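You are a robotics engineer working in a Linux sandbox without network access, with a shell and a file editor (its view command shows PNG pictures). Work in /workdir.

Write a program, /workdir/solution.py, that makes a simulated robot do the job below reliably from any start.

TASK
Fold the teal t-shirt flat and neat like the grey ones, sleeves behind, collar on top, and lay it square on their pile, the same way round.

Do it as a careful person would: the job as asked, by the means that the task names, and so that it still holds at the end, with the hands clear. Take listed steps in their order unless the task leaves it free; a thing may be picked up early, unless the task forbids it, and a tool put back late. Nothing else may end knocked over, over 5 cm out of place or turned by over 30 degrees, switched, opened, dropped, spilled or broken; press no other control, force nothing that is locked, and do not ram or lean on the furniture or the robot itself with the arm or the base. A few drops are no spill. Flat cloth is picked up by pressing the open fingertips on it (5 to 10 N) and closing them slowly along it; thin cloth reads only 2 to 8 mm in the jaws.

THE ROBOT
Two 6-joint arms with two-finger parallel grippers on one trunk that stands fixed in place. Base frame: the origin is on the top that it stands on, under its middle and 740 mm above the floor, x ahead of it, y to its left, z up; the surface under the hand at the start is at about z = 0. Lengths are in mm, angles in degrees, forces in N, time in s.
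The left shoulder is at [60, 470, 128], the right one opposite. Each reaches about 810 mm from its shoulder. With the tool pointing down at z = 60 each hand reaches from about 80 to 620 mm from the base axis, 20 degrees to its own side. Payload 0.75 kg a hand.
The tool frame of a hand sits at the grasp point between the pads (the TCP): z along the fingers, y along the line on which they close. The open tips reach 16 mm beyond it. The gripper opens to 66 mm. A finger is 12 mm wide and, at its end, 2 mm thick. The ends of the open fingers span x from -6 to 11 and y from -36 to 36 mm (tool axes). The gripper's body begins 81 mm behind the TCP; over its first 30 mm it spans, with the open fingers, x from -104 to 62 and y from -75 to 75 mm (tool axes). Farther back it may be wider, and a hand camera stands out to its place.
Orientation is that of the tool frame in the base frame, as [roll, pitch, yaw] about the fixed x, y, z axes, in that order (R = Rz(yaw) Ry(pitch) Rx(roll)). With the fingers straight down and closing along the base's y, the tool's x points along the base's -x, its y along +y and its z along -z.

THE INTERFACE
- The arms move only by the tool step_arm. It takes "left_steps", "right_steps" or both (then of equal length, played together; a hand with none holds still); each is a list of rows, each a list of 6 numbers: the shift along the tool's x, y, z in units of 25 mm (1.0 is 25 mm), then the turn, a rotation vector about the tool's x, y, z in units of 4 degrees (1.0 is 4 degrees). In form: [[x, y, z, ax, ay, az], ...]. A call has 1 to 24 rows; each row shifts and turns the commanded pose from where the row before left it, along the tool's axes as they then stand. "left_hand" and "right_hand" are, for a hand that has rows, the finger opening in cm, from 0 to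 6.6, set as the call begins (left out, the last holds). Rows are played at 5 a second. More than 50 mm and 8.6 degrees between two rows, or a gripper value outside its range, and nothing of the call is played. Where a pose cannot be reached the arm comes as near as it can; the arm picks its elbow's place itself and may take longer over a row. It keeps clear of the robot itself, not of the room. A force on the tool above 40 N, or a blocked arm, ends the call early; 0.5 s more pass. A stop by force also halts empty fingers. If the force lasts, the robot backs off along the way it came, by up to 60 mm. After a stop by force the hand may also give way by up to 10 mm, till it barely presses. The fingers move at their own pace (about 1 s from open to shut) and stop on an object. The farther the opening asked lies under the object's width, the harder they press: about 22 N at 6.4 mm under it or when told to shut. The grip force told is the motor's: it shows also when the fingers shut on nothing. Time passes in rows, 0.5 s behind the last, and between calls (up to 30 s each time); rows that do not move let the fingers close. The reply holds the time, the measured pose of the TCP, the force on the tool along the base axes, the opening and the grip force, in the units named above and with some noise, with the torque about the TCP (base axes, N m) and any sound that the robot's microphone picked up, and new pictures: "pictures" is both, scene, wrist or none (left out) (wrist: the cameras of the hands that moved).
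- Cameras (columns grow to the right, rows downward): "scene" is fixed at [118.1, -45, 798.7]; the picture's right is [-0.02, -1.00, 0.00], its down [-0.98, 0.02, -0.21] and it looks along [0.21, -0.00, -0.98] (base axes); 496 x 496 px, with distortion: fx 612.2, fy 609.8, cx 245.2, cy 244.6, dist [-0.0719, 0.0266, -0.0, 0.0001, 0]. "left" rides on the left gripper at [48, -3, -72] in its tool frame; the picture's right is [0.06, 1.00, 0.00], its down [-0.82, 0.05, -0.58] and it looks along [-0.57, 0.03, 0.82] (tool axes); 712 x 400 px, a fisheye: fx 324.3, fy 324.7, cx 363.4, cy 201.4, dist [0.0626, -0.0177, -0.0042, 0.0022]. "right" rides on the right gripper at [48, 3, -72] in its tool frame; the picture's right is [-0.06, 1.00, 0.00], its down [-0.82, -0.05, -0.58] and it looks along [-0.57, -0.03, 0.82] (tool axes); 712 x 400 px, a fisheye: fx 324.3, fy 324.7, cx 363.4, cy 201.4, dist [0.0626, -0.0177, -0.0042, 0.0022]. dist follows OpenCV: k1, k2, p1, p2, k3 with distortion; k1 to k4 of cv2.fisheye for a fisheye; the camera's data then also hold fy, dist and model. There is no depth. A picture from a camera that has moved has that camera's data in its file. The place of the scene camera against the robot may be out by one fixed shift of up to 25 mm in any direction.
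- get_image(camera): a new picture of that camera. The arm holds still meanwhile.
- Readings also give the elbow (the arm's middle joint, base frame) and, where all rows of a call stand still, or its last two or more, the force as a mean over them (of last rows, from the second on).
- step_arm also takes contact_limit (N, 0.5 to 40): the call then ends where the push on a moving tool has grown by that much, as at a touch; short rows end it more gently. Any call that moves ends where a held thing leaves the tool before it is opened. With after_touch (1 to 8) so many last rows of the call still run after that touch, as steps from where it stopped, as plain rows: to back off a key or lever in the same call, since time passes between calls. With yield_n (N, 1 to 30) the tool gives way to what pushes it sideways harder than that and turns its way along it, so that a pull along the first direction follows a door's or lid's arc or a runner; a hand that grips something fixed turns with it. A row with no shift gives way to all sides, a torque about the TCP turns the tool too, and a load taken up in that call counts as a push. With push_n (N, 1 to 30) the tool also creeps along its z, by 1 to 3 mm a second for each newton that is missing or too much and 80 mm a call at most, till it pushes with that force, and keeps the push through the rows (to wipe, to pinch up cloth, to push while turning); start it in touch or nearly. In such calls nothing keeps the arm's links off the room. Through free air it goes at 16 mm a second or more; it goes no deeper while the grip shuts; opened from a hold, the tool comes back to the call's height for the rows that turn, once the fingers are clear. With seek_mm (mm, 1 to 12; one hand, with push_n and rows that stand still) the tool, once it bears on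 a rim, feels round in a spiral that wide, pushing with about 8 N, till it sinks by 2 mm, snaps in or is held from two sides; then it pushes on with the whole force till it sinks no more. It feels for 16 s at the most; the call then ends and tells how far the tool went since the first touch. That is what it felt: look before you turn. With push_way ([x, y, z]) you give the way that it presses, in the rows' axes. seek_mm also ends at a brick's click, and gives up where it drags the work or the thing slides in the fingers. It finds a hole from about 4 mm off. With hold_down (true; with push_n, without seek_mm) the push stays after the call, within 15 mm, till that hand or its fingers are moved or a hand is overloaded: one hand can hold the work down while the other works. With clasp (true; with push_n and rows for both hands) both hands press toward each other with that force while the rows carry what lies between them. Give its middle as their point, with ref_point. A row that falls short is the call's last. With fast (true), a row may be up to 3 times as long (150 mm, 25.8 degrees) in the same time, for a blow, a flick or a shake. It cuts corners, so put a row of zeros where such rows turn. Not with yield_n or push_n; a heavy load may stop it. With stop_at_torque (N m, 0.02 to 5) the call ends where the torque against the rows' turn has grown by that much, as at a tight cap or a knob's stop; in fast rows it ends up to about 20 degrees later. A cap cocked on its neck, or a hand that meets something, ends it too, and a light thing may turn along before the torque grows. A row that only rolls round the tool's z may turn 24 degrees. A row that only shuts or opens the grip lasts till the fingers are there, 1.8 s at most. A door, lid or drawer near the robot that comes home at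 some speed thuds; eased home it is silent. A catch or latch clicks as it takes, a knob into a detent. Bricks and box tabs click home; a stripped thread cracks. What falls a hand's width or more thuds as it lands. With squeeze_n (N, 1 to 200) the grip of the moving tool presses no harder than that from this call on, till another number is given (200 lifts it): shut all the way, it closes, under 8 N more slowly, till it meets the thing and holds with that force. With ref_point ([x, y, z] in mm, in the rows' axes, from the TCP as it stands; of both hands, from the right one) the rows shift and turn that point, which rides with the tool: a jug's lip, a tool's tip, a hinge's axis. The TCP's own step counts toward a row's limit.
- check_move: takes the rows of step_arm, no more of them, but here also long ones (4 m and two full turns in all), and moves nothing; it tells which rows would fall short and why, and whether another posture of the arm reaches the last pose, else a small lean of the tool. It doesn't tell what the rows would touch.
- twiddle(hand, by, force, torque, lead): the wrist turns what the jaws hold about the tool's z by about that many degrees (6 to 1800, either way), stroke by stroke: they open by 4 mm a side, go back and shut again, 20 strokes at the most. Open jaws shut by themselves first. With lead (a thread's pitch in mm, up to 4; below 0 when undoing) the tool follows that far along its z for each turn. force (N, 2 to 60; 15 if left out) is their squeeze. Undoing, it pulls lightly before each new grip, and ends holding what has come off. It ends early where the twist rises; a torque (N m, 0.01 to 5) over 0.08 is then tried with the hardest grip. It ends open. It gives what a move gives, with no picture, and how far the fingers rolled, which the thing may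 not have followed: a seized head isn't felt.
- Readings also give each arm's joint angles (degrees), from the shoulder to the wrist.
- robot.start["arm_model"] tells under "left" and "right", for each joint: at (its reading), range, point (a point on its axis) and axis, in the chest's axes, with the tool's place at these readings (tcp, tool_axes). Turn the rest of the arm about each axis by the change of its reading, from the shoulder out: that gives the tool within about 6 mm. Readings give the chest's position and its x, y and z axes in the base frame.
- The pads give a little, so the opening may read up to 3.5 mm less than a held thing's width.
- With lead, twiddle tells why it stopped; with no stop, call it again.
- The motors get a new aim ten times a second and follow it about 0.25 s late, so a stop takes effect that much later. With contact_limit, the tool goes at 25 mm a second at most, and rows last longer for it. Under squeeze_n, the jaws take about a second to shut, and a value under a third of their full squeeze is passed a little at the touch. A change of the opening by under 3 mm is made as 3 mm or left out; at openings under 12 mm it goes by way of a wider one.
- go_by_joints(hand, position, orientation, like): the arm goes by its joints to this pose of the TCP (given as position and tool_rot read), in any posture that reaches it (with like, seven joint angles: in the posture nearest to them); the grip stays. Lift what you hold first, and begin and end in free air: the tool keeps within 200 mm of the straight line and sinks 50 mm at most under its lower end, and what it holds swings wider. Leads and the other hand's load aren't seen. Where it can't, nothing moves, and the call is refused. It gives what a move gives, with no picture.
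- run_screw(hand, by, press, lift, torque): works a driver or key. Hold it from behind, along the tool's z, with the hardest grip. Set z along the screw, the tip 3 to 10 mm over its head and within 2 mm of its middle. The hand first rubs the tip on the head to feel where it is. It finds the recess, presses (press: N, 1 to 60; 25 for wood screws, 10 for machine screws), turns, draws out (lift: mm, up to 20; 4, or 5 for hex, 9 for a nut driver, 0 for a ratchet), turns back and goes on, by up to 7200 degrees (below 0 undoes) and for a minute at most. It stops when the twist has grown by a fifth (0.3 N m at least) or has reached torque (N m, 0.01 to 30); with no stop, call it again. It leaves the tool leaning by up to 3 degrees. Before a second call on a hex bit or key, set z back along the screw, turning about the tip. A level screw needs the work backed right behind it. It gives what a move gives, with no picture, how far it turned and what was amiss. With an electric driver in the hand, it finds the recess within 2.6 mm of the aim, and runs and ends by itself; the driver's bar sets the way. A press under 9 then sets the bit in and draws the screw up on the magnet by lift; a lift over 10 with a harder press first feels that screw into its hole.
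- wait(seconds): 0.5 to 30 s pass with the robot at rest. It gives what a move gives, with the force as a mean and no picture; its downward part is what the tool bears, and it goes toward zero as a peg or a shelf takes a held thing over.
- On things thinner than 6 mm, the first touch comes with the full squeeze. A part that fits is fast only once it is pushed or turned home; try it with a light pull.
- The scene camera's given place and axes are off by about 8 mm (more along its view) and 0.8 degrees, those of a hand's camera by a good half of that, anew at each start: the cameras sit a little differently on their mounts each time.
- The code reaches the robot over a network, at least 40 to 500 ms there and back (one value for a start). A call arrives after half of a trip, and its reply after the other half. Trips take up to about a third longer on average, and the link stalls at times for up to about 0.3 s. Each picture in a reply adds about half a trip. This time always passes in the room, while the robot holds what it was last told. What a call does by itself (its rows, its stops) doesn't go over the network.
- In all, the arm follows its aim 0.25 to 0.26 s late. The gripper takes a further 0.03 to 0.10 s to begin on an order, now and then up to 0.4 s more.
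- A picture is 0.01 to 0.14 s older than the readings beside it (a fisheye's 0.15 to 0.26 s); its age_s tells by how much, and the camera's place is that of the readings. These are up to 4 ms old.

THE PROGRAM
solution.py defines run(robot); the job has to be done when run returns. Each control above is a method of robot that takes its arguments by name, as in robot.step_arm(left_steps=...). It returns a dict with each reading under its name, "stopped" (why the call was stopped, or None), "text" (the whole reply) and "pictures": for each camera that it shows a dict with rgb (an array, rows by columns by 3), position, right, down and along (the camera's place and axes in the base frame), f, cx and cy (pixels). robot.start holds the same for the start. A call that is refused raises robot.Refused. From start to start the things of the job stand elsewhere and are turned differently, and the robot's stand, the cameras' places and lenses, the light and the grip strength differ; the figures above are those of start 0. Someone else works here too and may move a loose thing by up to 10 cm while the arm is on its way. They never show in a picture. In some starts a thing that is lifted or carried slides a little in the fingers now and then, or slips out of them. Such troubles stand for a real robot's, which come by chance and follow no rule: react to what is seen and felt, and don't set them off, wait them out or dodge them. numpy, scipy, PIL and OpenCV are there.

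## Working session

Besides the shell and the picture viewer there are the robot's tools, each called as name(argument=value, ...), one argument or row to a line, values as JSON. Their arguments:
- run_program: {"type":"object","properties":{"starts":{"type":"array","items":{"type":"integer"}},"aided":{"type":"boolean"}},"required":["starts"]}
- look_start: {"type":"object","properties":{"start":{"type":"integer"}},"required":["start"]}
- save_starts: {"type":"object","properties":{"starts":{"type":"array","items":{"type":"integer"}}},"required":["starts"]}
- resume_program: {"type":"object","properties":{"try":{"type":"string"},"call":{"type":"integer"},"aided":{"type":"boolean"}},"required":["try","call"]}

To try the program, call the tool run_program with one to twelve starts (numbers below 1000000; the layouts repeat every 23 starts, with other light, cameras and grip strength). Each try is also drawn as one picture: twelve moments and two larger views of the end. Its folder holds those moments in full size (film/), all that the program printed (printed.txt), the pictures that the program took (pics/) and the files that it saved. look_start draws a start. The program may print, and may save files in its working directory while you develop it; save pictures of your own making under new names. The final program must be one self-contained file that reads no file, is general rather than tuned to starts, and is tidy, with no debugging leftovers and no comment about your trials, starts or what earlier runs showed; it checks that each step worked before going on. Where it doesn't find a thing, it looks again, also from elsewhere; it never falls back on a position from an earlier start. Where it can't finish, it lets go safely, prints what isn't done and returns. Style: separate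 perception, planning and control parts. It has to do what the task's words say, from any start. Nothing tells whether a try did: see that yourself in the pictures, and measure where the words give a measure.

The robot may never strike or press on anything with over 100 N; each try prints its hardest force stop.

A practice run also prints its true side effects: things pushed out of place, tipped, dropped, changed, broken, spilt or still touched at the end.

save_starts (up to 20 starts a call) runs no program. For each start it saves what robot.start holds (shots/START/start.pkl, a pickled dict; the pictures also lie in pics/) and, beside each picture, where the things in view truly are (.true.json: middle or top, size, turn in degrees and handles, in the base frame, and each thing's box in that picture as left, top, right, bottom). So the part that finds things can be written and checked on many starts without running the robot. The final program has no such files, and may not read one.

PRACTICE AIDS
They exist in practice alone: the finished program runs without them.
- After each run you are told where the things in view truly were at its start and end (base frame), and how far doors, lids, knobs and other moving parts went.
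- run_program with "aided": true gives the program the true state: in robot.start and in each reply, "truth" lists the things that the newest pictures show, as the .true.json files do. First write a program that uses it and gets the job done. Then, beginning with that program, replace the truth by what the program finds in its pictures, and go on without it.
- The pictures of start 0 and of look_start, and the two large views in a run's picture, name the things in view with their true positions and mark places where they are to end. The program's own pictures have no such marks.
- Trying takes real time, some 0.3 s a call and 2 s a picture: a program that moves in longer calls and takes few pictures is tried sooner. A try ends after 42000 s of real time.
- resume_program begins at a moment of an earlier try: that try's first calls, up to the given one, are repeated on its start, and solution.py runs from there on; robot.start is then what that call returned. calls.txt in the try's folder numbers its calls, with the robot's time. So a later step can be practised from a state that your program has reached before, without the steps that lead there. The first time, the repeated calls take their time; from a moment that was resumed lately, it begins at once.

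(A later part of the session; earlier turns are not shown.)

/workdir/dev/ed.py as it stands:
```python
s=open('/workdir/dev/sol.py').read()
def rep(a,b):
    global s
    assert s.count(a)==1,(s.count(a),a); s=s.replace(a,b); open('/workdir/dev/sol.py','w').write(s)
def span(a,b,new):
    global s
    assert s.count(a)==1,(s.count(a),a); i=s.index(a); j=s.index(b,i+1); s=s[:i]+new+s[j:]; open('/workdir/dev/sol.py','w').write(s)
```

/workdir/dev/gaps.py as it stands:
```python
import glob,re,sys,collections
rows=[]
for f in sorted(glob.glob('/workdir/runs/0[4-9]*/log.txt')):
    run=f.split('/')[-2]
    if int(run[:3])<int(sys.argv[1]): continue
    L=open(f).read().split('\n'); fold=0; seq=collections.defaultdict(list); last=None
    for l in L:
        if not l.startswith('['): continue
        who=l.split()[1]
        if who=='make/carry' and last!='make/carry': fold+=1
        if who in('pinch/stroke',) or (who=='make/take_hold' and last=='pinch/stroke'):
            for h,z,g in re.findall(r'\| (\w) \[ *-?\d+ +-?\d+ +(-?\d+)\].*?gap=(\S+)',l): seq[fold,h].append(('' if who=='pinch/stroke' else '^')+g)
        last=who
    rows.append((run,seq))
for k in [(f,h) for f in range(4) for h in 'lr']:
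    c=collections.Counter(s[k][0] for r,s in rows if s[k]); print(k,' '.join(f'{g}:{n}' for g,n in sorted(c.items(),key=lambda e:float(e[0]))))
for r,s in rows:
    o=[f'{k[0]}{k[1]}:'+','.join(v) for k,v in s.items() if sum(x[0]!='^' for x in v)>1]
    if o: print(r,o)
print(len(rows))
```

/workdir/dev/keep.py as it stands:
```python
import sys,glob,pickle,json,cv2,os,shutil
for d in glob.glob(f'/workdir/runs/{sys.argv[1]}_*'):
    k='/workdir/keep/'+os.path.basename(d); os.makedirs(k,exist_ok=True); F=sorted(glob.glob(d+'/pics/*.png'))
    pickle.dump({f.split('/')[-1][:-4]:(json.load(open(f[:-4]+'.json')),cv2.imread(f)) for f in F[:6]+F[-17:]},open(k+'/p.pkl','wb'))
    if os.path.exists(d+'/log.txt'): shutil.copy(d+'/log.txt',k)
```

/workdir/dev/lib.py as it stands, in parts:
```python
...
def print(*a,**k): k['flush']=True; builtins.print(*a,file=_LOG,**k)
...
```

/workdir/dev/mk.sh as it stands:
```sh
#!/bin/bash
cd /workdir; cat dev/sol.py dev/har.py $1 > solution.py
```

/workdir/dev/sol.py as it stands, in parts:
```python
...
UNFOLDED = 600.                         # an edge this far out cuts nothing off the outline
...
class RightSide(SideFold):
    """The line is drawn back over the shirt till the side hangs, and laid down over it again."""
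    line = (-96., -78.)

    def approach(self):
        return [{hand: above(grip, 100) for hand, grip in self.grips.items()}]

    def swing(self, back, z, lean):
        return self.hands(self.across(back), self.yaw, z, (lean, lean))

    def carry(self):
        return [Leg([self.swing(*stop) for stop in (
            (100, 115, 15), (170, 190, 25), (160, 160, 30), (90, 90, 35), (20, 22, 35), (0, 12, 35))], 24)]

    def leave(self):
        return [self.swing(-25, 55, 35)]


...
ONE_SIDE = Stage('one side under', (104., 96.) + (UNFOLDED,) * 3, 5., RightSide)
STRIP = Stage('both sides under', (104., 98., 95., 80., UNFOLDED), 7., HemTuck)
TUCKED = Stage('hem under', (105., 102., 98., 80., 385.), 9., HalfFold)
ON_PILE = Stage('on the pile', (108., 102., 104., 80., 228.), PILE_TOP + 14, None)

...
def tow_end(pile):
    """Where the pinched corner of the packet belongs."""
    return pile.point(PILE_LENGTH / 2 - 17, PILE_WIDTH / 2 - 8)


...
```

View /workdir/tmp/a.png

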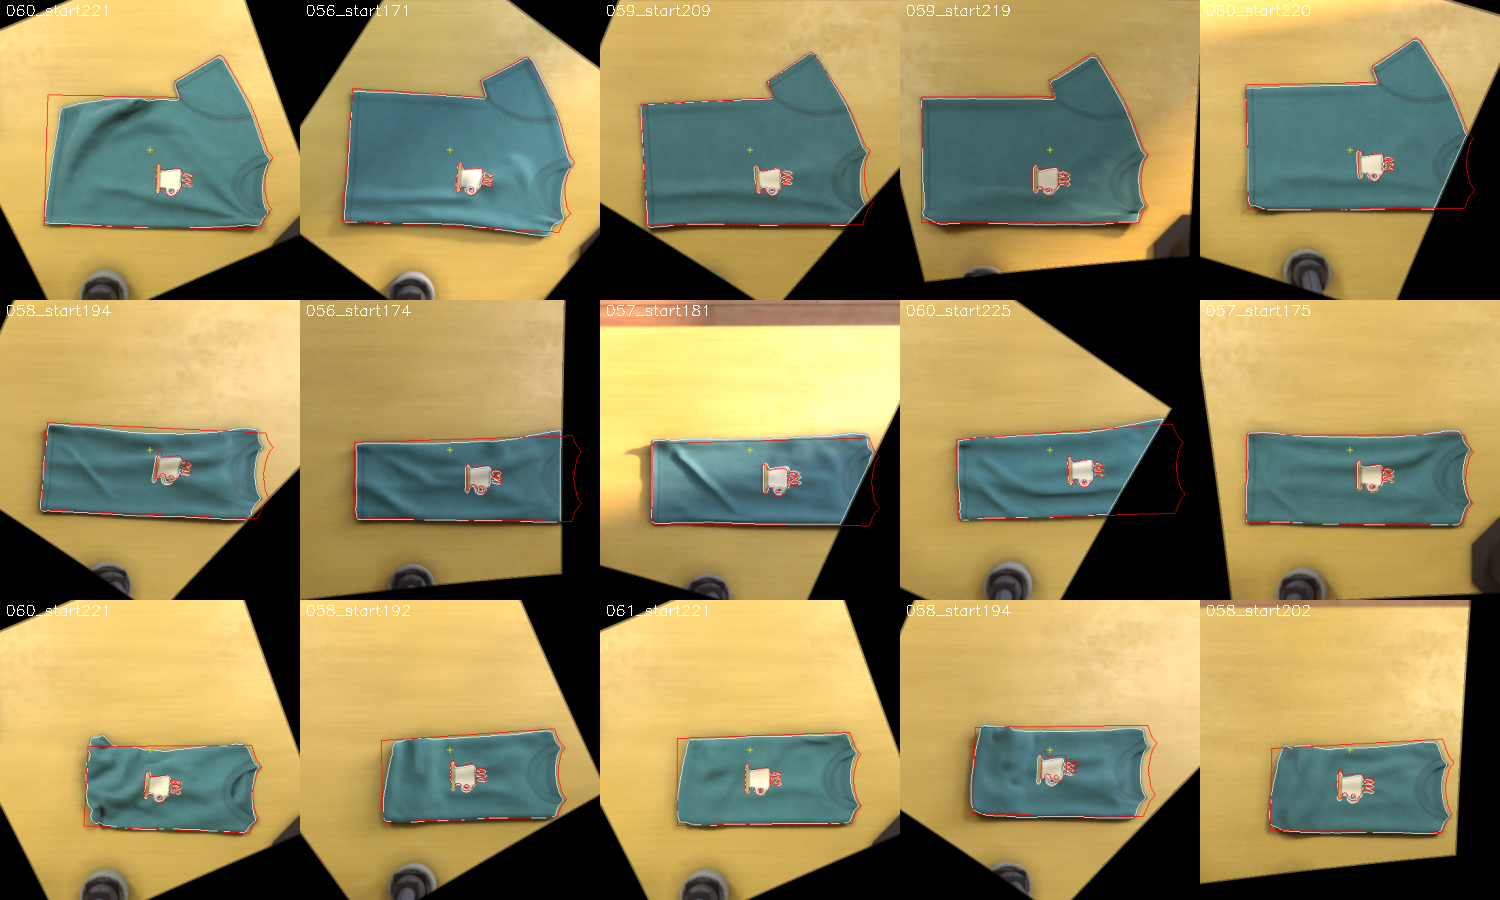

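```bash
cd /workdir && cat > dev/r3.py <<'E'
"""true hem corners and sleeve ends after each fold, across the shirt"""
import glob,re,sys,numpy as np
R=[]
for r in sys.argv[1:]:
  for f in sorted(glob.glob(f'/workdir/runs/{r}_*/log.txt')):
    L=open(f).read().split('\n'); fold=0; last=None; T={}
    for l in L:
        if l.startswith('['):
            who=l.split()[1]
            if who=='make/carry' and last!='make/carry': fold+=1
            last=who
        if 'TRUTH' in l:
            t=eval(l.split('TRUTH')[1]); T.setdefault(fold,t); T[5]=t
    if not all(k in T and 'corners' in T[k] for k in (2,3,4,5)): continue
    row=[]
    for k in (2,3,4,5):
        C=np.array(T[k]['corners'])[:,:2]; n=np.array(T[k]['neck'][:2]); m=np.array(T[k].get('centre',T[k].get('middle'))[:2])
        yaw={2:90,3:90,5:1}.get(k) or np.degrees(np.arctan2(*(m-n)[::-1])); a=np.radians(yaw); U,V=np.array([np.cos(a),np.sin(a)]),np.array([-np.sin(a),np.cos(a)])
        v=(C-n)@V; u=(C-n)@U; row+=[v[1]-v[0],(v[0]+v[1])/2,u[:2].mean(),v[2]-v[3]]
    R.append(row)
R=np.array(R); print(len(R),'hem sep, hem mid, hem u, sleeve sep')
for k,n in enumerate(('strip','tucked','mid tow','end')): print(n,R[:,4*k:4*k+4].mean(0).round(),R[:,4*k:4*k+4].std(0).round())
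print(R[:,12:].round().astype(int).T)
E
python3 dev/r3.py 057 058 061
```

```text
25 hem sep, hem mid, hem u, sleeve sep
strip [ 37. -67. 260.  22.] [46. 19. 63. 49.]
tucked [ 24. -82. 126.   7.] [11.  7.  4. 10.]
mid tow [ 72. -60. 143.  69.] [ 92.  48.  52. 114.]
end [101.  48. 171.  99.] [ 81.  46.  50. 107.]
[[ 21  20 177 195  18  28  14  25 195  30  19  26 183  17 173 181  27  32
  191 184 182 182 193  28 187]
 [ 89  81   0  12  78  92 100  95 -14  81  87  94   1  93  -1   6  97 111
   14  -1   0   2  -2  92  -5]
 [123 127 220 230 116 130 123 118 224 124 121 124 221 118 228 220 124 133
  224 225 226 224 230 119 215]
 [  0  16 223 213   4  15 -15 -12 218   6  -4   7 203 -37 219 203  -3  -4
  218 205 223 202 204 -18 182]]
```

```bash
cd /workdir && grep -B1 TRUTH runs/061_start216/log.txt | grep -v '^--' | grep -v GREY | sed "s/'//g" | cut -c1-250 | awk 'NR%5==0 || NR>48' | head -14
```

```text
    TRUTH {centre: [309, -18, 3], corners: [[571, -186, 2], [569, 134, 2], [176, 227, 3], [185, -284, 3]], top_z: 21, own_corners: [[571, -186, 2], [569, 134, 2], [176, 227, 3], [185, -284, 3]], lies_open: 0.96, neck: [85, -11, 2]}
    TRUTH {centre: [276, -126, 6], corners: [[517, -243, 6], [407, 140, 10], [146, 120, 10], [164, -342, 12]], top_z: 32, own_corners: [[407, 140, 10], [210, 127, 1], [307, -260, 1], [517, -243, 6]], lies_open: 0.76, neck: [247, -346, 2]}
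[37] take_hold/pinch 6 t=59.6 rt=287 | l [310 114   2] F=[-2  3 13] gap=41.3 gf=0.0 sl=0.2 M=-0.09 | r [ 347 -311    2] F=[-1 -1 15] gap=41.0 gf=0.1 sl=-0.5 M=-0.07
    TRUTH {centre: [266, -128, 13], corners: [[453, -249, 3], [346, 134, 10], [148, 119, 6], [161, -339, 6]], top_z: 67, own_corners: [[346, 134, 10], [212, 126, 2], [313, -256, 1], [453, -249, 3]], lies_open: 0.58, neck: [270, -348, 2]}
[42] fold 2 t=71.5 rt=400 | l [331 119  58] F=[-4  3  0] gap=25.7 gf=0.1 sl=-33.2 M=-0.05 | r [ 366 -309   59] F=[-3 -1  1] gap=25.8 gf=0.1 sl=33.3 M=0.08
    TRUTH {centre: [246, -131, 7], corners: [[357, -332, 18], [311, 131, 10], [138, 115, 2], [164, -345, 11]], top_z: 28, own_corners: [[238, 124, 2], [213, 120, 2], [317, -258, 1], [195, -272, 5]], lies_open: 0.49, neck: [267, -346, 2]}
[59] make/carry 8 t=96.5 rt=538 | l [ 168 -120  106] F=[0 2 1] gap=6.1 gf=19.1 sl=-34.3 M=-0.15 | r [ 313 -120  102] F=[3 7 0] gap=5.8 gf=22.9 sl=-33.6 M=-0.11
[62] fold 2 t=102.2 rt=604 | l [156  57  61] F=[ 0  0 -3] gap=26.2 gf=0.0 sl=-8.0 M=0.10 | r [302  52  57] F=[4 9 0] gap=25.7 gf=0.0 sl=3.0 M=0.17
    TRUTH {centre: [248, -120, 8], corners: [[363, -300, 17], [311, 51, 25], [140, 43, 9], [171, -320, 12]], top_z: 34, own_corners: [[264, -37, 3], [222, -33, 5], [321, -228, 1], [199, -246, 5]], lies_open: 0.4, neck: [274, -317, 2]}
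    TRUTH {centre: [251, -113, 9], corners: [[369, -271, 17], [318, 38, 18], [137, 18, 16], [173, -294, 4]], top_z: 33, own_corners: [[268, -48, 4], [223, -43, 16], [324, -203, 1], [204, -223, 5]], lies_open: 0.36, neck: [281, -290, 2]}
[90] take_hold/rise 3 t=147.7 rt=786 | l [ 170 -100   49] F=[ 0 -9  0] gap=62.6 gf=0.1 sl=-2.0 M=-0.08
    TRUTH {centre: [251, -113, 9], corners: [[369, -271, 17], [318, 38, 18], [137, 18, 16], [173, -294, 4]], top_z: 35, own_corners: [[268, -48, 4], [223, -43, 16], [324, -203, 1], [204, -223, 5]], lies_open: 0.36, neck: [281, -290, 2]}
[95] take_hold/pinch 6 t=153.2 rt=862 | l [ 171 -107    4] F=[-1 -2 13] gap=66.0 gf=0.1 sl=0.1 M=-0.57
    TRUTH {centre: [251, -113, 9], corners: [[369, -271, 17], [318, 38, 18], [137, 18, 16], [173, -294, 4]], top_z: 33, own_corners: [[268, -48, 4], [223, -43, 15], [324, -203, 1], [204, -223, 5]], lies_open: 0.36, neck: [281, -290, 2]}
```

```bash
cd /workdir && cat > dev/r3.py <<'E'
"""true hem corners and sleeve ends after each fold, across the shirt"""
import glob,re,sys,numpy as np
np.set_printoptions(linewidth=200)
R=[]
for r in sys.argv[1:]:
  for f in sorted(glob.glob(f'/workdir/runs/{r}_*/log.txt')):
    L=open(f).read().split('\n'); fold=0; last=None; T={}
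    for l in L:
        if l.startswith('['):
            who=l.split()[1]
            if who=='make/carry' and last!='make/carry': fold+=1
            last=who
        if 'TRUTH' in l: t=eval(l.split('TRUTH')[1]); T[5]=t
        if last=='fold': T[fold]=t
    if not all(k in T for k in (1,2,3,4,5)): continue
    row=[]
    for k in (2,3,4,5):
        C=np.array(T[k]['own_corners'])[:,:2]; n=np.array(T[k]['neck'][:2])
        yaw={5:1}.get(k,93); a=np.radians(yaw); U,V=np.array([np.cos(a),np.sin(a)]),np.array([-np.sin(a),np.cos(a)])
        v=(C-n)@V; u=(C-n)@U; row+=[v[1]-v[0],v[0],v[1],u[0],u[1],v[3]-v[2]]
    R.append(row)
R=np.array(R); print(len(R),'hem sep, v right, v left, u right, u left, sleeve sep')
for k,n in enumerate(('strip','tucked','halved','end')): print(n,R[:,6*k:6*k+6].mean(0).round(),R[:,6*k:6*k+6].std(0).round())
print(R[:,18:].round().astype(int).T)
E
python3 dev/r3.py 057 058 061; grep TRUTH runs/061_start216/log.txt | sed -n '1p;$p' | cut -c1-300
```

```text
25 hem sep, v right, v left, u right, u left, sleeve sep
strip [ 31. -14.  17. 470. 472. 109.] [13. 22. 14.  3.  4. 11.]
tucked [ 46. -10.  36. 282. 290. 109.] [14. 15. 13.  7.  9. 11.]
halved [ 55. -11.  44.  66.  45.  95.] [18. 15. 16. 31. 18. 12.]
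end [ 52. -25.  27.  51.  26.  94.] [18. 14. 18. 38. 22. 13.]
[[ 58  69  38  73  27  14  68  28  52  39  27  70  47  62  45  60  65  89  52  22  52  36  63  55  75]
 [-12 -36 -36  -3  -9   5 -49 -18 -16 -29  -7 -15 -38 -29 -39 -34 -29 -16 -18  -2 -37 -33 -34 -39 -43]
 [ 46  33   2  70  18  19  19  10  36  10  20  55   9  33   6  26  36  73  34  21  14   3  30  16  31]
 [ 40  68  -2 120  71  84   6 -14  48  41  59  57  56  -7  77 111  70  79  12  91   7  77  90 -17  61]
 [ 69  55  -9  53   3  14  -2  33  48  32  16  57  51  15   4  36   5  53   1  10  31  -1  13  30  31]
 [106  94  96  77 117  96  62 109  90  98 105 101 116  95  81  99  83  69  80  97  94 112  96  92  88]]
    TRUTH {'centre': [307, -28, 2], 'corners': [[571, -204, 2], [562, 161, 3], [173, 243, 3], [187, -306, 3]], 'top_z': 8, 'own_corners': [[571, -204, 2], [562, 161, 3], [173, 243, 3], [187, -306, 3]], 'lies_open': 1, 'neck': [83, -34, 2]}
    TRUTH {'centre': [433, 457, 53], 'corners': [[542, 546, 66], [341, 570, 44], [321, 348, 46], [543, 370, 59]], 'top_z': 79, 'own_corners': [[308, 425, 50], [354, 481, 60], [390, 412, 51], [386, 504, 55]], 'lies_open': 0.27, 'neck': [324, 464, 51]}
```

```bash
cd /workdir && cat dev/shear.py | head -30; grep -h VARIANT runs/*/log.txt | grep -i shear | sort | uniq -c; grep -h "SHEAR = " runs/0[45]*_start*/solution.py | sort | uniq -c; for r in 046 047 048 049 050 051 052 055 056 057 058; do f=$(ls -d runs/${r}_* | head -1); echo $r $(ls -d runs/${r}_* | wc -l) $(grep -h -E "SHEAR = |line = \(-?9" $f/solution.py | tr -d ' ' | tr '\n' ' ') $(ls $f/log.txt 2>/dev/null); done
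```

```text
import sys,glob,re,numpy as np
for d in sorted(glob.glob(f'/workdir/runs/{sys.argv[1]}_start*'),key=lambda s:int(s.split('start')[1])):
    tag='';o=[];last=None
    for l in open(d+'/log.txt'):
        m=re.match(r'\[(\d+)\] (\S+)',l)
        if m: tag=m.group(1)+m.group(2)
        if 'TRUTH' in l and l!=last:
            last=l; t=eval(l.split('TRUTH')[1]); c=np.array(t['own_corners'],float); n=np.array(t['neck'],float); ce=np.array(t['centre'],float)
            a=(ce-n)[:2]; a/=np.linalg.norm(a); v=np.array([-a[1],a[0]])
            f=lambda p:'%4.0f,%4.0f,%2.0f'%((p-n)[:2]@a,(p-n)[:2]@v,p[2]-n[2])
            o.append(f"{tag:7s} n={n[:2].astype(int)} hd={np.degrees(np.arctan2(a[1],a[0])):4.0f} top={t['top_z']} hemR {f(c[0])} hemL {f(c[1])}")
    print(d.split('_')[-1]); print('\n'.join('   '+x for x in o[-int(sys.argv[2]):]))
      3 VARIANT HalfFold.SHEAR=20;TOW_HEIGHT=100
      3 VARIANT HalfFold.SHEAR=20;TOW_HEIGHT=130
      3 VARIANT HalfFold.SHEAR=34;TOW_HEIGHT=100
      3 VARIANT HalfFold.SHEAR=34;TOW_HEIGHT=130
     24     SHEAR = 20.
    102     SHEAR = 34.
046 12 SHEAR=34. runs/046_start126/log.txt
047 12 SHEAR=34. runs/047_start138/log.txt
048 12 SHEAR=34. runs/048_start142/log.txt
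049 1 SHEAR=34. runs/049_start152/log.txt
050 1 SHEAR=34. runs/050_start152/log.txt
051 1 SHEAR=34. runs/051_start152/log.txt
052 1 SHEAR=34. runs/052_start152/log.txt
055 12 line=(99.,95.) line=(-96.,-78.) SHEAR=34.
056 12 line=(99.,95.) line=(-96.,-78.) SHEAR=34.
057 12 line=(99.,95.) line=(-96.,-78.) SHEAR=34. runs/057_start161/log.txt
058 12 line=(99.,95.) line=(-96.,-78.) SHEAR=34. runs/058_start185/log.txt
```

```bash
cd /workdir && printf '\nHalfFold.SHEAR=46.\nRightSide.line=(-96.,-72.)\n' > dev/x_var.py && dev/mk.sh dev/x_var.py && : > tmp/queue.txt && S=22 timeout 500 python3 dev/fake.py 2>&1 | grep -E "WARN|shirt|Not" | tail
```

```text
WARN  l j5 17 j6 87 j7 90..90 clear 131 pole 25
WARN  l j5 16 j6 87 j7 89..90 clear 109 pole 27
WARN  l j5 16 j6 86 j7 89..90 clear 90 pole 29
WARN  l j5 16 j6 84 j7 90..90 clear 90 pole 30
WARN  l j5 16 j6 84 j7 90..90 clear 90 pole 30
WARN  l j5 16 j6 84 j7 90..90 clear 90 pole 30
WARN  l j5 16 j6 85 j7 90..90 clear 91 pole 30
WARN  l j5 16 j6 88 j7 89..89 clear 112 pole 28
WARN  l j5 20 j6 90 j7 87..91 clear 89 pole 29
The shirt is folded and lies on the pile.
```

run_program(
  starts=[232,233,234,235,236,237,238,239,240,241,242,243],
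  aided=true,
)

```text
start 232: the program ran to its end; ended at 170 s after 103 calls; force stops 0; side effects: none; picture: runs/063_start232/film.png
truly, at the start (base frame, mm): teal t-shirt middle [300.0, -49.0, 2.0], its own corners (two of the hem, then the upper outer ends) [[602.0, -146.0, 2.0], [495.0, 202.0, 3.0], [98.0, 176.0, 2.0], [260.0, -348.0, 3.0]], the middle of its top edge [86.0, -115.0, 2.0], 100% lying open; folded grey t-shirt middle [430.0, 408.0, 31.0], turned 91.0 degrees; folded grey t-shirt middle [422.0, 403.0, 10.0], turned 89.0 degrees
truly, at the end (base frame, mm): teal t-shirt middle [428.0, 414.0, 53.0], its own corners (two of the hem, then the upper outer ends) [[323.0, 403.0, 52.0], [317.0, 434.0, 52.0], [377.0, 367.0, 51.0], [385.0, 472.0, 53.0]], the middle of its top edge [308.0, 413.0, 50.0], 26% lying open; folded grey t-shirt middle [431.0, 408.0, 31.0], turned 91.0 degrees; folded grey t-shirt middle [422.0, 403.0, 10.0], turned 89.0 degrees
The shirt is folded and lies on the pile.

start 233: the program ran to its end; ended at 191 s after 103 calls; force stops 0; side effects: none; picture: runs/063_start233/film.png
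truly, at the start (base frame, mm): teal t-shirt middle [334.0, -75.0, 2.0], its own corners (two of the hem, then the upper outer ends) [[620.0, -213.0, 2.0], [561.0, 147.0, 3.0], [165.0, 176.0, 3.0], [253.0, -366.0, 3.0]], the middle of its top edge [113.0, -111.0, 2.0], 100% lying open; folded grey t-shirt middle [430.0, 408.0, 31.0], turned 91.0 degrees; folded grey t-shirt middle [422.0, 403.0, 10.0], turned 89.0 degrees
truly, at the end (base frame, mm): teal t-shirt middle [432.0, 410.0, 55.0], its own corners (two of the hem, then the upper outer ends) [[331.0, 387.0, 50.0], [371.0, 445.0, 51.0], [381.0, 366.0, 59.0], [388.0, 472.0, 53.0]], the middle of its top edge [317.0, 414.0, 49.0], 26% lying open; folded grey t-shirt middle [432.0, 409.0, 31.0], turned 91.0 degrees; folded grey t-shirt middle [422.0, 403.0, 10.0], turned 89.0 degrees
The shirt is folded and lies on the pile.

start 234: the program ran to its end; ended at 194 s after 108 calls; force stops 0; side effects: none; picture: runs/063_start234/film.png
truly, at the start (base frame, mm): teal t-shirt middle [327.0, -57.0, 2.0], its own corners (two of the hem, then the upper outer ends) [[592.0, -232.0, 2.0], [581.0, 132.0, 3.0], [193.0, 213.0, 3.0], [208.0, -335.0, 3.0]], the middle of its top edge [103.0, -64.0, 2.0], 100% lying open; folded grey t-shirt middle [430.0, 408.0, 31.0], turned 91.0 degrees; folded grey t-shirt middle [422.0, 403.0, 10.0], turned 89.0 degrees
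truly, at the end (base frame, mm): teal t-shirt middle [441.0, 412.0, 55.0], its own corners (two of the hem, then the upper outer ends) [[427.0, 405.0, 50.0], [366.0, 451.0, 50.0], [391.0, 382.0, 59.0], [386.0, 472.0, 57.0]], the middle of its top edge [321.0, 407.0, 44.0], 27% lying open; folded grey t-shirt middle [440.0, 415.0, 31.0], turned 91.0 degrees; folded grey t-shirt middle [423.0, 404.0, 10.0], turned 89.0 degrees
The shirt is folded and lies on the pile.

start 235: the program ran to its end; ended at 175 s after 97 calls; force stops 0; side effects: none; picture: runs/063_start235/film.png
truly, at the start (base frame, mm): teal t-shirt middle [343.0, -106.0, 2.0], its own corners (two of the hem, then the upper outer ends) [[628.0, -247.0, 2.0], [572.0, 113.0, 3.0], [176.0, 145.0, 3.0], [260.0, -397.0, 3.0]], the middle of its top edge [122.0, -141.0, 2.0], 100% lying open; folded grey t-shirt middle [430.0, 358.0, 31.0], turned 91.0 degrees; folded grey t-shirt middle [422.0, 353.0, 10.0], turned 89.0 degrees
truly, at the end (base frame, mm): teal t-shirt middle [435.0, 366.0, 55.0], its own corners (two of the hem, then the upper outer ends) [[337.0, 359.0, 53.0], [371.0, 406.0, 62.0], [387.0, 309.0, 52.0], [381.0, 416.0, 70.0]], the middle of its top edge [319.0, 370.0, 48.0], 26% lying open; folded grey t-shirt middle [432.0, 358.0, 31.0], turned 91.0 degrees; folded grey t-shirt middle [422.0, 353.0, 10.0], turned 89.0 degrees
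The shirt is folded and lies on the pile.

start 236: the program ran to its end; ended at 197 s after 103 calls; force stops 0; side effects: none; picture: runs/063_start236/film.png
truly, at the start (base frame, mm): teal t-shirt middle [290.0, -62.0, 2.0], its own corners (two of the hem, then the upper outer ends) [[597.0, -145.0, 2.0], [473.0, 198.0, 3.0], [78.0, 153.0, 3.0], [265.0, -363.0, 3.0]], the middle of its top edge [80.0, -138.0, 2.0], 100% lying open; folded grey t-shirt middle [430.0, 408.0, 31.0], turned 91.0 degrees; folded grey t-shirt middle [422.0, 403.0, 10.0], turned 89.0 degrees
truly, at the end (base frame, mm): teal t-shirt middle [437.0, 406.0, 53.0], its own corners (two of the hem, then the upper outer ends) [[321.0, 373.0, 52.0], [311.0, 414.0, 57.0], [395.0, 370.0, 52.0], [384.0, 454.0, 55.0]], the middle of its top edge [328.0, 408.0, 58.0], 28% lying open; folded grey t-shirt middle [431.0, 408.0, 31.0], turned 91.0 degrees; folded grey t-shirt middle [422.0, 403.0, 10.0], turned 89.0 degrees
The shirt is folded and lies on the pile.

start 237: the program ran to its end; ended at 191 s after 101 calls; force stops 0; side effects: none; picture: runs/063_start237/film.png
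truly, at the start (base frame, mm): teal t-shirt middle [329.0, -67.0, 2.0], its own corners (two of the hem, then the upper outer ends) [[609.0, -216.0, 2.0], [564.0, 146.0, 3.0], [169.0, 189.0, 3.0], [237.0, -355.0, 3.0]], the middle of its top edge [107.0, -95.0, 2.0], 100% lying open; folded grey t-shirt middle [430.0, 408.0, 31.0], turned 91.0 degrees; folded grey t-shirt middle [422.0, 403.0, 10.0], turned 89.0 degrees
truly, at the end (base frame, mm): teal t-shirt middle [430.0, 419.0, 55.0], its own corners (two of the hem, then the upper outer ends) [[356.0, 412.0, 61.0], [325.0, 446.0, 53.0], [373.0, 371.0, 53.0], [389.0, 460.0, 54.0]], the middle of its top edge [315.0, 411.0, 50.0], 25% lying open; folded grey t-shirt middle [432.0, 409.0, 31.0], turned 91.0 degrees; folded grey t-shirt middle [422.0, 403.0, 10.0], turned 89.0 degrees
The shirt is folded and lies on the pile.

start 238: the program ran to its end; ended at 187 s after 101 calls; force stops 0; side effects: none; picture: runs/063_start238/film.png
truly, at the start (base frame, mm): teal t-shirt middle [293.0, -80.0, 2.0], its own corners (two of the hem, then the upper outer ends) [[580.0, -216.0, 2.0], [519.0, 143.0, 3.0], [122.0, 170.0, 3.0], [214.0, -371.0, 3.0]], the middle of its top edge [72.0, -117.0, 2.0], 100% lying open; folded grey t-shirt middle [430.0, 408.0, 31.0], turned 91.0 degrees; folded grey t-shirt middle [422.0, 403.0, 10.0], turned 89.0 degrees
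truly, at the end (base frame, mm): teal t-shirt middle [434.0, 416.0, 55.0], its own corners (two of the hem, then the upper outer ends) [[357.0, 417.0, 53.0], [370.0, 450.0, 51.0], [390.0, 368.0, 52.0], [386.0, 470.0, 60.0]], the middle of its top edge [324.0, 420.0, 48.0], 25% lying open; folded grey t-shirt middle [431.0, 408.0, 31.0], turned 91.0 degrees; folded grey t-shirt middle [422.0, 403.0, 10.0], turned 89.0 degrees
The shirt is folded and lies on the pile.

start 239: the program ran to its end; ended at 180 s after 95 calls; force stops 0; side effects: none; picture: runs/063_start239/film.png
truly, at the start (base frame, mm): teal t-shirt middle [307.0, -28.0, 2.0], its own corners (two of the hem, then the upper outer ends) [[571.0, -204.0, 2.0], [562.0, 161.0, 3.0], [173.0, 243.0, 3.0], [187.0, -306.0, 3.0]], the middle of its top edge [83.0, -34.0, 2.0], 100% lying open; folded grey t-shirt middle [430.0, 458.0, 31.0], turned 91.0 degrees; folded grey t-shirt middle [422.0, 453.0, 10.0], turned 89.0 degrees
truly, at the end (base frame, mm): teal t-shirt middle [434.0, 469.0, 54.0], its own corners (two of the hem, then the upper outer ends) [[375.0, 454.0, 51.0], [321.0, 477.0, 52.0], [382.0, 422.0, 53.0], [387.0, 530.0, 55.0]], the middle of its top edge [318.0, 473.0, 54.0], 26% lying open; folded grey t-shirt middle [431.0, 458.0, 31.0], turned 91.0 degrees; folded grey t-shirt middle [422.0, 453.0, 10.0], turned 89.0 degrees
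The shirt is folded and lies on the pile.

start 240: the program ran to its end; ended at 206 s after 108 calls; force stops 0; side effects: none; picture: runs/063_start240/film.png
truly, at the start (base frame, mm): teal t-shirt middle [296.0, -45.0, 2.0], its own corners (two of the hem, then the upper outer ends) [[599.0, -139.0, 2.0], [488.0, 208.0, 3.0], [92.0, 178.0, 2.0], [260.0, -345.0, 3.0]], the middle of its top edge [83.0, -113.0, 2.0], 100% lying open; folded grey t-shirt middle [430.0, 408.0, 31.0], turned 91.0 degrees; folded grey t-shirt middle [422.0, 403.0, 10.0], turned 89.0 degrees
truly, at the end (base frame, mm): teal t-shirt middle [433.0, 403.0, 54.0], its own corners (two of the hem, then the upper outer ends) [[328.0, 396.0, 49.0], [334.0, 453.0, 51.0], [398.0, 350.0, 51.0], [368.0, 446.0, 53.0]], the middle of its top edge [311.0, 388.0, 41.0], 28% lying open; folded grey t-shirt middle [431.0, 408.0, 31.0], turned 91.0 degrees; folded grey t-shirt middle [422.0, 403.0, 10.0], turned 89.0 degrees
The shirt is folded and lies on the pile.

start 241: the program ran to its end; ended at 196 s after 105 calls; force stops 0; side effects: none; picture: runs/063_start241/film.png
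truly, at the start (base frame, mm): teal t-shirt middle [319.0, -80.0, 2.0], its own corners (two of the hem, then the upper outer ends) [[572.0, -271.0, 2.0], [585.0, 93.0, 3.0], [202.0, 199.0, 3.0], [183.0, -350.0, 3.0]], the middle of its top edge [95.0, -72.0, 2.0], 100% lying open; folded grey t-shirt middle [430.0, 408.0, 31.0], turned 91.0 degrees; folded grey t-shirt middle [422.0, 403.0, 10.0], turned 89.0 degrees
truly, at the end (base frame, mm): teal t-shirt middle [432.0, 412.0, 54.0], its own corners (two of the hem, then the upper outer ends) [[373.0, 408.0, 50.0], [318.0, 431.0, 52.0], [376.0, 372.0, 54.0], [388.0, 467.0, 54.0]], the middle of its top edge [317.0, 403.0, 49.0], 26% lying open; folded grey t-shirt middle [431.0, 408.0, 31.0], turned 91.0 degrees; folded grey t-shirt middle [422.0, 403.0, 10.0], turned 89.0 degrees
The shirt is folded and lies on the pile.

start 242: the program ran to its end; ended at 171 s after 99 calls; force stops 0; side effects: none; picture: runs/063_start242/film.png
truly, at the start (base frame, mm): teal t-shirt middle [334.0, -126.0, 2.0], its own corners (two of the hem, then the upper outer ends) [[613.0, -277.0, 2.0], [571.0, 85.0, 3.0], [177.0, 132.0, 3.0], [240.0, -413.0, 3.0]], the middle of its top edge [111.0, -152.0, 2.0], 100% lying open; folded grey t-shirt middle [430.0, 358.0, 31.0], turned 91.0 degrees; folded grey t-shirt middle [422.0, 353.0, 10.0], turned 89.0 degrees
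truly, at the end (base frame, mm): teal t-shirt middle [432.0, 365.0, 55.0], its own corners (two of the hem, then the upper outer ends) [[374.0, 341.0, 54.0], [352.0, 373.0, 56.0], [390.0, 314.0, 54.0], [386.0, 433.0, 64.0]], the middle of its top edge [321.0, 366.0, 48.0], 25% lying open; folded grey t-shirt middle [431.0, 358.0, 31.0], turned 91.0 degrees; folded grey t-shirt middle [422.0, 353.0, 10.0], turned 89.0 degrees
The shirt is folded and lies on the pile.

start 243: the program ran to its end; ended at 164 s after 97 calls; force stops 0; side effects: none; picture: runs/063_start243/film.png
truly, at the start (base frame, mm): teal t-shirt middle [319.0, -33.0, 2.0], its own corners (two of the hem, then the upper outer ends) [[577.0, -217.0, 2.0], [580.0, 147.0, 3.0], [194.0, 242.0, 3.0], [190.0, -306.0, 3.0]], the middle of its top edge [95.0, -31.0, 2.0], 100% lying open; folded grey t-shirt middle [430.0, 408.0, 31.0], turned 91.0 degrees; folded grey t-shirt middle [422.0, 403.0, 10.0], turned 89.0 degrees
truly, at the end (base frame, mm): teal t-shirt middle [436.0, 411.0, 54.0], its own corners (two of the hem, then the upper outer ends) [[368.0, 400.0, 58.0], [325.0, 427.0, 51.0], [392.0, 355.0, 54.0], [392.0, 466.0, 54.0]], the middle of its top edge [317.0, 405.0, 48.0], 26% lying open; folded grey t-shirt middle [432.0, 409.0, 31.0], turned 91.0 degrees; folded grey t-shirt middle [422.0, 403.0, 10.0], turned 89.0 degrees
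The shirt is folded and lies on the pile.
```

```bash
cd /workdir && cp dev/sol.py solution.py; python3 dev/keep.py 063; python3 dev/ev2.py 063; python3 dev/r3.py 063; python3 dev/gaps.py 63 | tail -n +9
```

```text
063    232 near  11 far   0 left   9 right  -8 255x216 turn  0 | near  117  -98 far  106  -92 | out  4  5 | drag  1 ok
063    233 near   5 far  -2 left   7 right   4 246x226 turn  0 | near  115 -110 far  103  -90 | out 10 11 | drag  2 ok
063    234 near  11 far  -1 left   8 right   1 249x226 turn  1 | near  116 -109 far  110 -104 | out  5  3 | drag 12 ok
063    235 near   2 far   6 left   6 right  -6 250x215 turn  0 | near  113 -101 far  112  -95 | out  3  2 | drag  2 ok
063    236 near   4 far  17 left  12 right  12 256x238 turn  3 | near  120 -119 far  108 -103 | out  7  9 | drag  1 ok
063    237 near   9 far  -4 left  10 right -11 248x214 turn  0 | near  118  -96 far  113  -86 | out  7  3 | drag  2 ok
063    238 near   0 far   6 left  11 right  -8 248x218 turn  1 | near  119  -99 far  113  -88 | out  7  5 | drag  1 ok
063    239 near   7 far   2 left  18 right -10 251x219 turn -1 | near  126  -93 far  115  -91 | out  3  5 | drag  1 ok
063    240 near   9 far   6 left  -1 right  15 261x225 turn  3 | near  105 -122 far  104 -112 | out  1  4 | drag  1 ok
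063    241 near   5 far   7 left  10 right  -3 251x222 turn  2 | near  117 -104 far  106  -97 | out  6  4 | drag  1 ok
063    242 near   2 far   3 left   6 right  -8 247x213 turn  0 | near  114  -99 far  109  -88 | out  7  4 | drag  1 ok
063    243 near   4 far   9 left   0 right  -6 254x209 turn  1 | near  108 -101 far  105  -95 | out  3  4 | drag  2 ok
mean [   6.    4.    8.   -2.  252.  221.    1.  116. -104.  109.  -95.    6.
    5.] 
sd   [3. 5. 5. 9. 4. 8. 1. 5. 9. 4. 7. 2. 3.]
12 hem sep, v right, v left, u right, u left, sleeve sep
strip [ 21.   6.  27. 467. 467. 114.] [ 7. 14. 15.  2.  9. 13.]
tucked [ 40.  -1.  39. 286. 297. 115.] [11.  9. 12. 14.  7. 13.]
halved [ 47.   3.  50.  59.  49. 101.] [ 9. 13. 16. 24. 26. 10.]
end [ 38. -11.  27.  38.  23. 101.] [11. 13. 16. 29. 22. 10.]
[[ 31  57  47  46  41  35  33  24  57  24  32  28]
 [-10 -27  -4 -11 -35   0  -4 -20   8   4 -26  -6]
 [ 21  30  43  35   6  35  29   4  65  28   6  22]
 [ 15  14 106  18  -8  41  33  57  17  56  53  51]
 [  9  55  46  53 -17  11  47   3  24   1  31   8]
 [105 106  90 107  84  89 102 108  97  95 119 111]]
12
```

View /workdir/tmp/o.png

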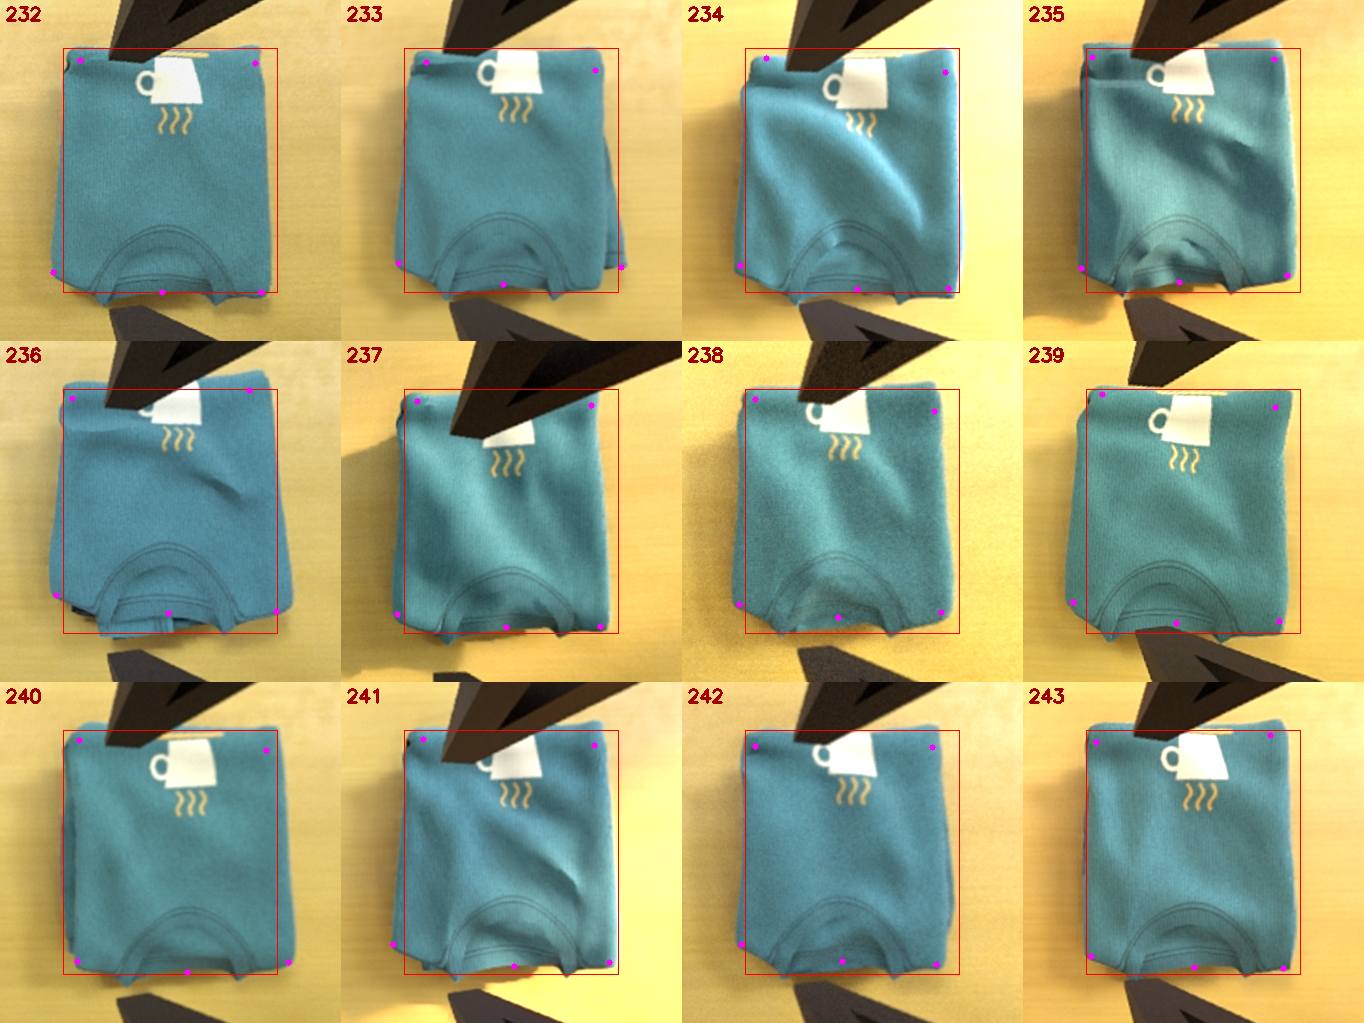

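```bash
cd /workdir && PYTHONPATH=dev python3 - <<'E'
from ed import *
rep("line = (-96., -78.)","line = (-96., -74.)")
rep("SHEAR = 34.","SHEAR = 38.")
rep("PILE_WIDTH / 2 - 8)","PILE_WIDTH / 2 - 11)")
rep("(104., 98., 95., 80., UNFOLDED)","(104., 98., 95., 77., UNFOLDED)")
rep("(105., 102., 98., 80., 385.)","(105., 102., 98., 77., 385.)")
rep("(108., 102., 104., 80., 228.)","(108., 102., 104., 77., 228.)")
E
cp dev/sol.py solution.py; python3 -c "import solution"; diff dev/sol_060.py solution.py | grep -c '^>'
```

```text
6
```

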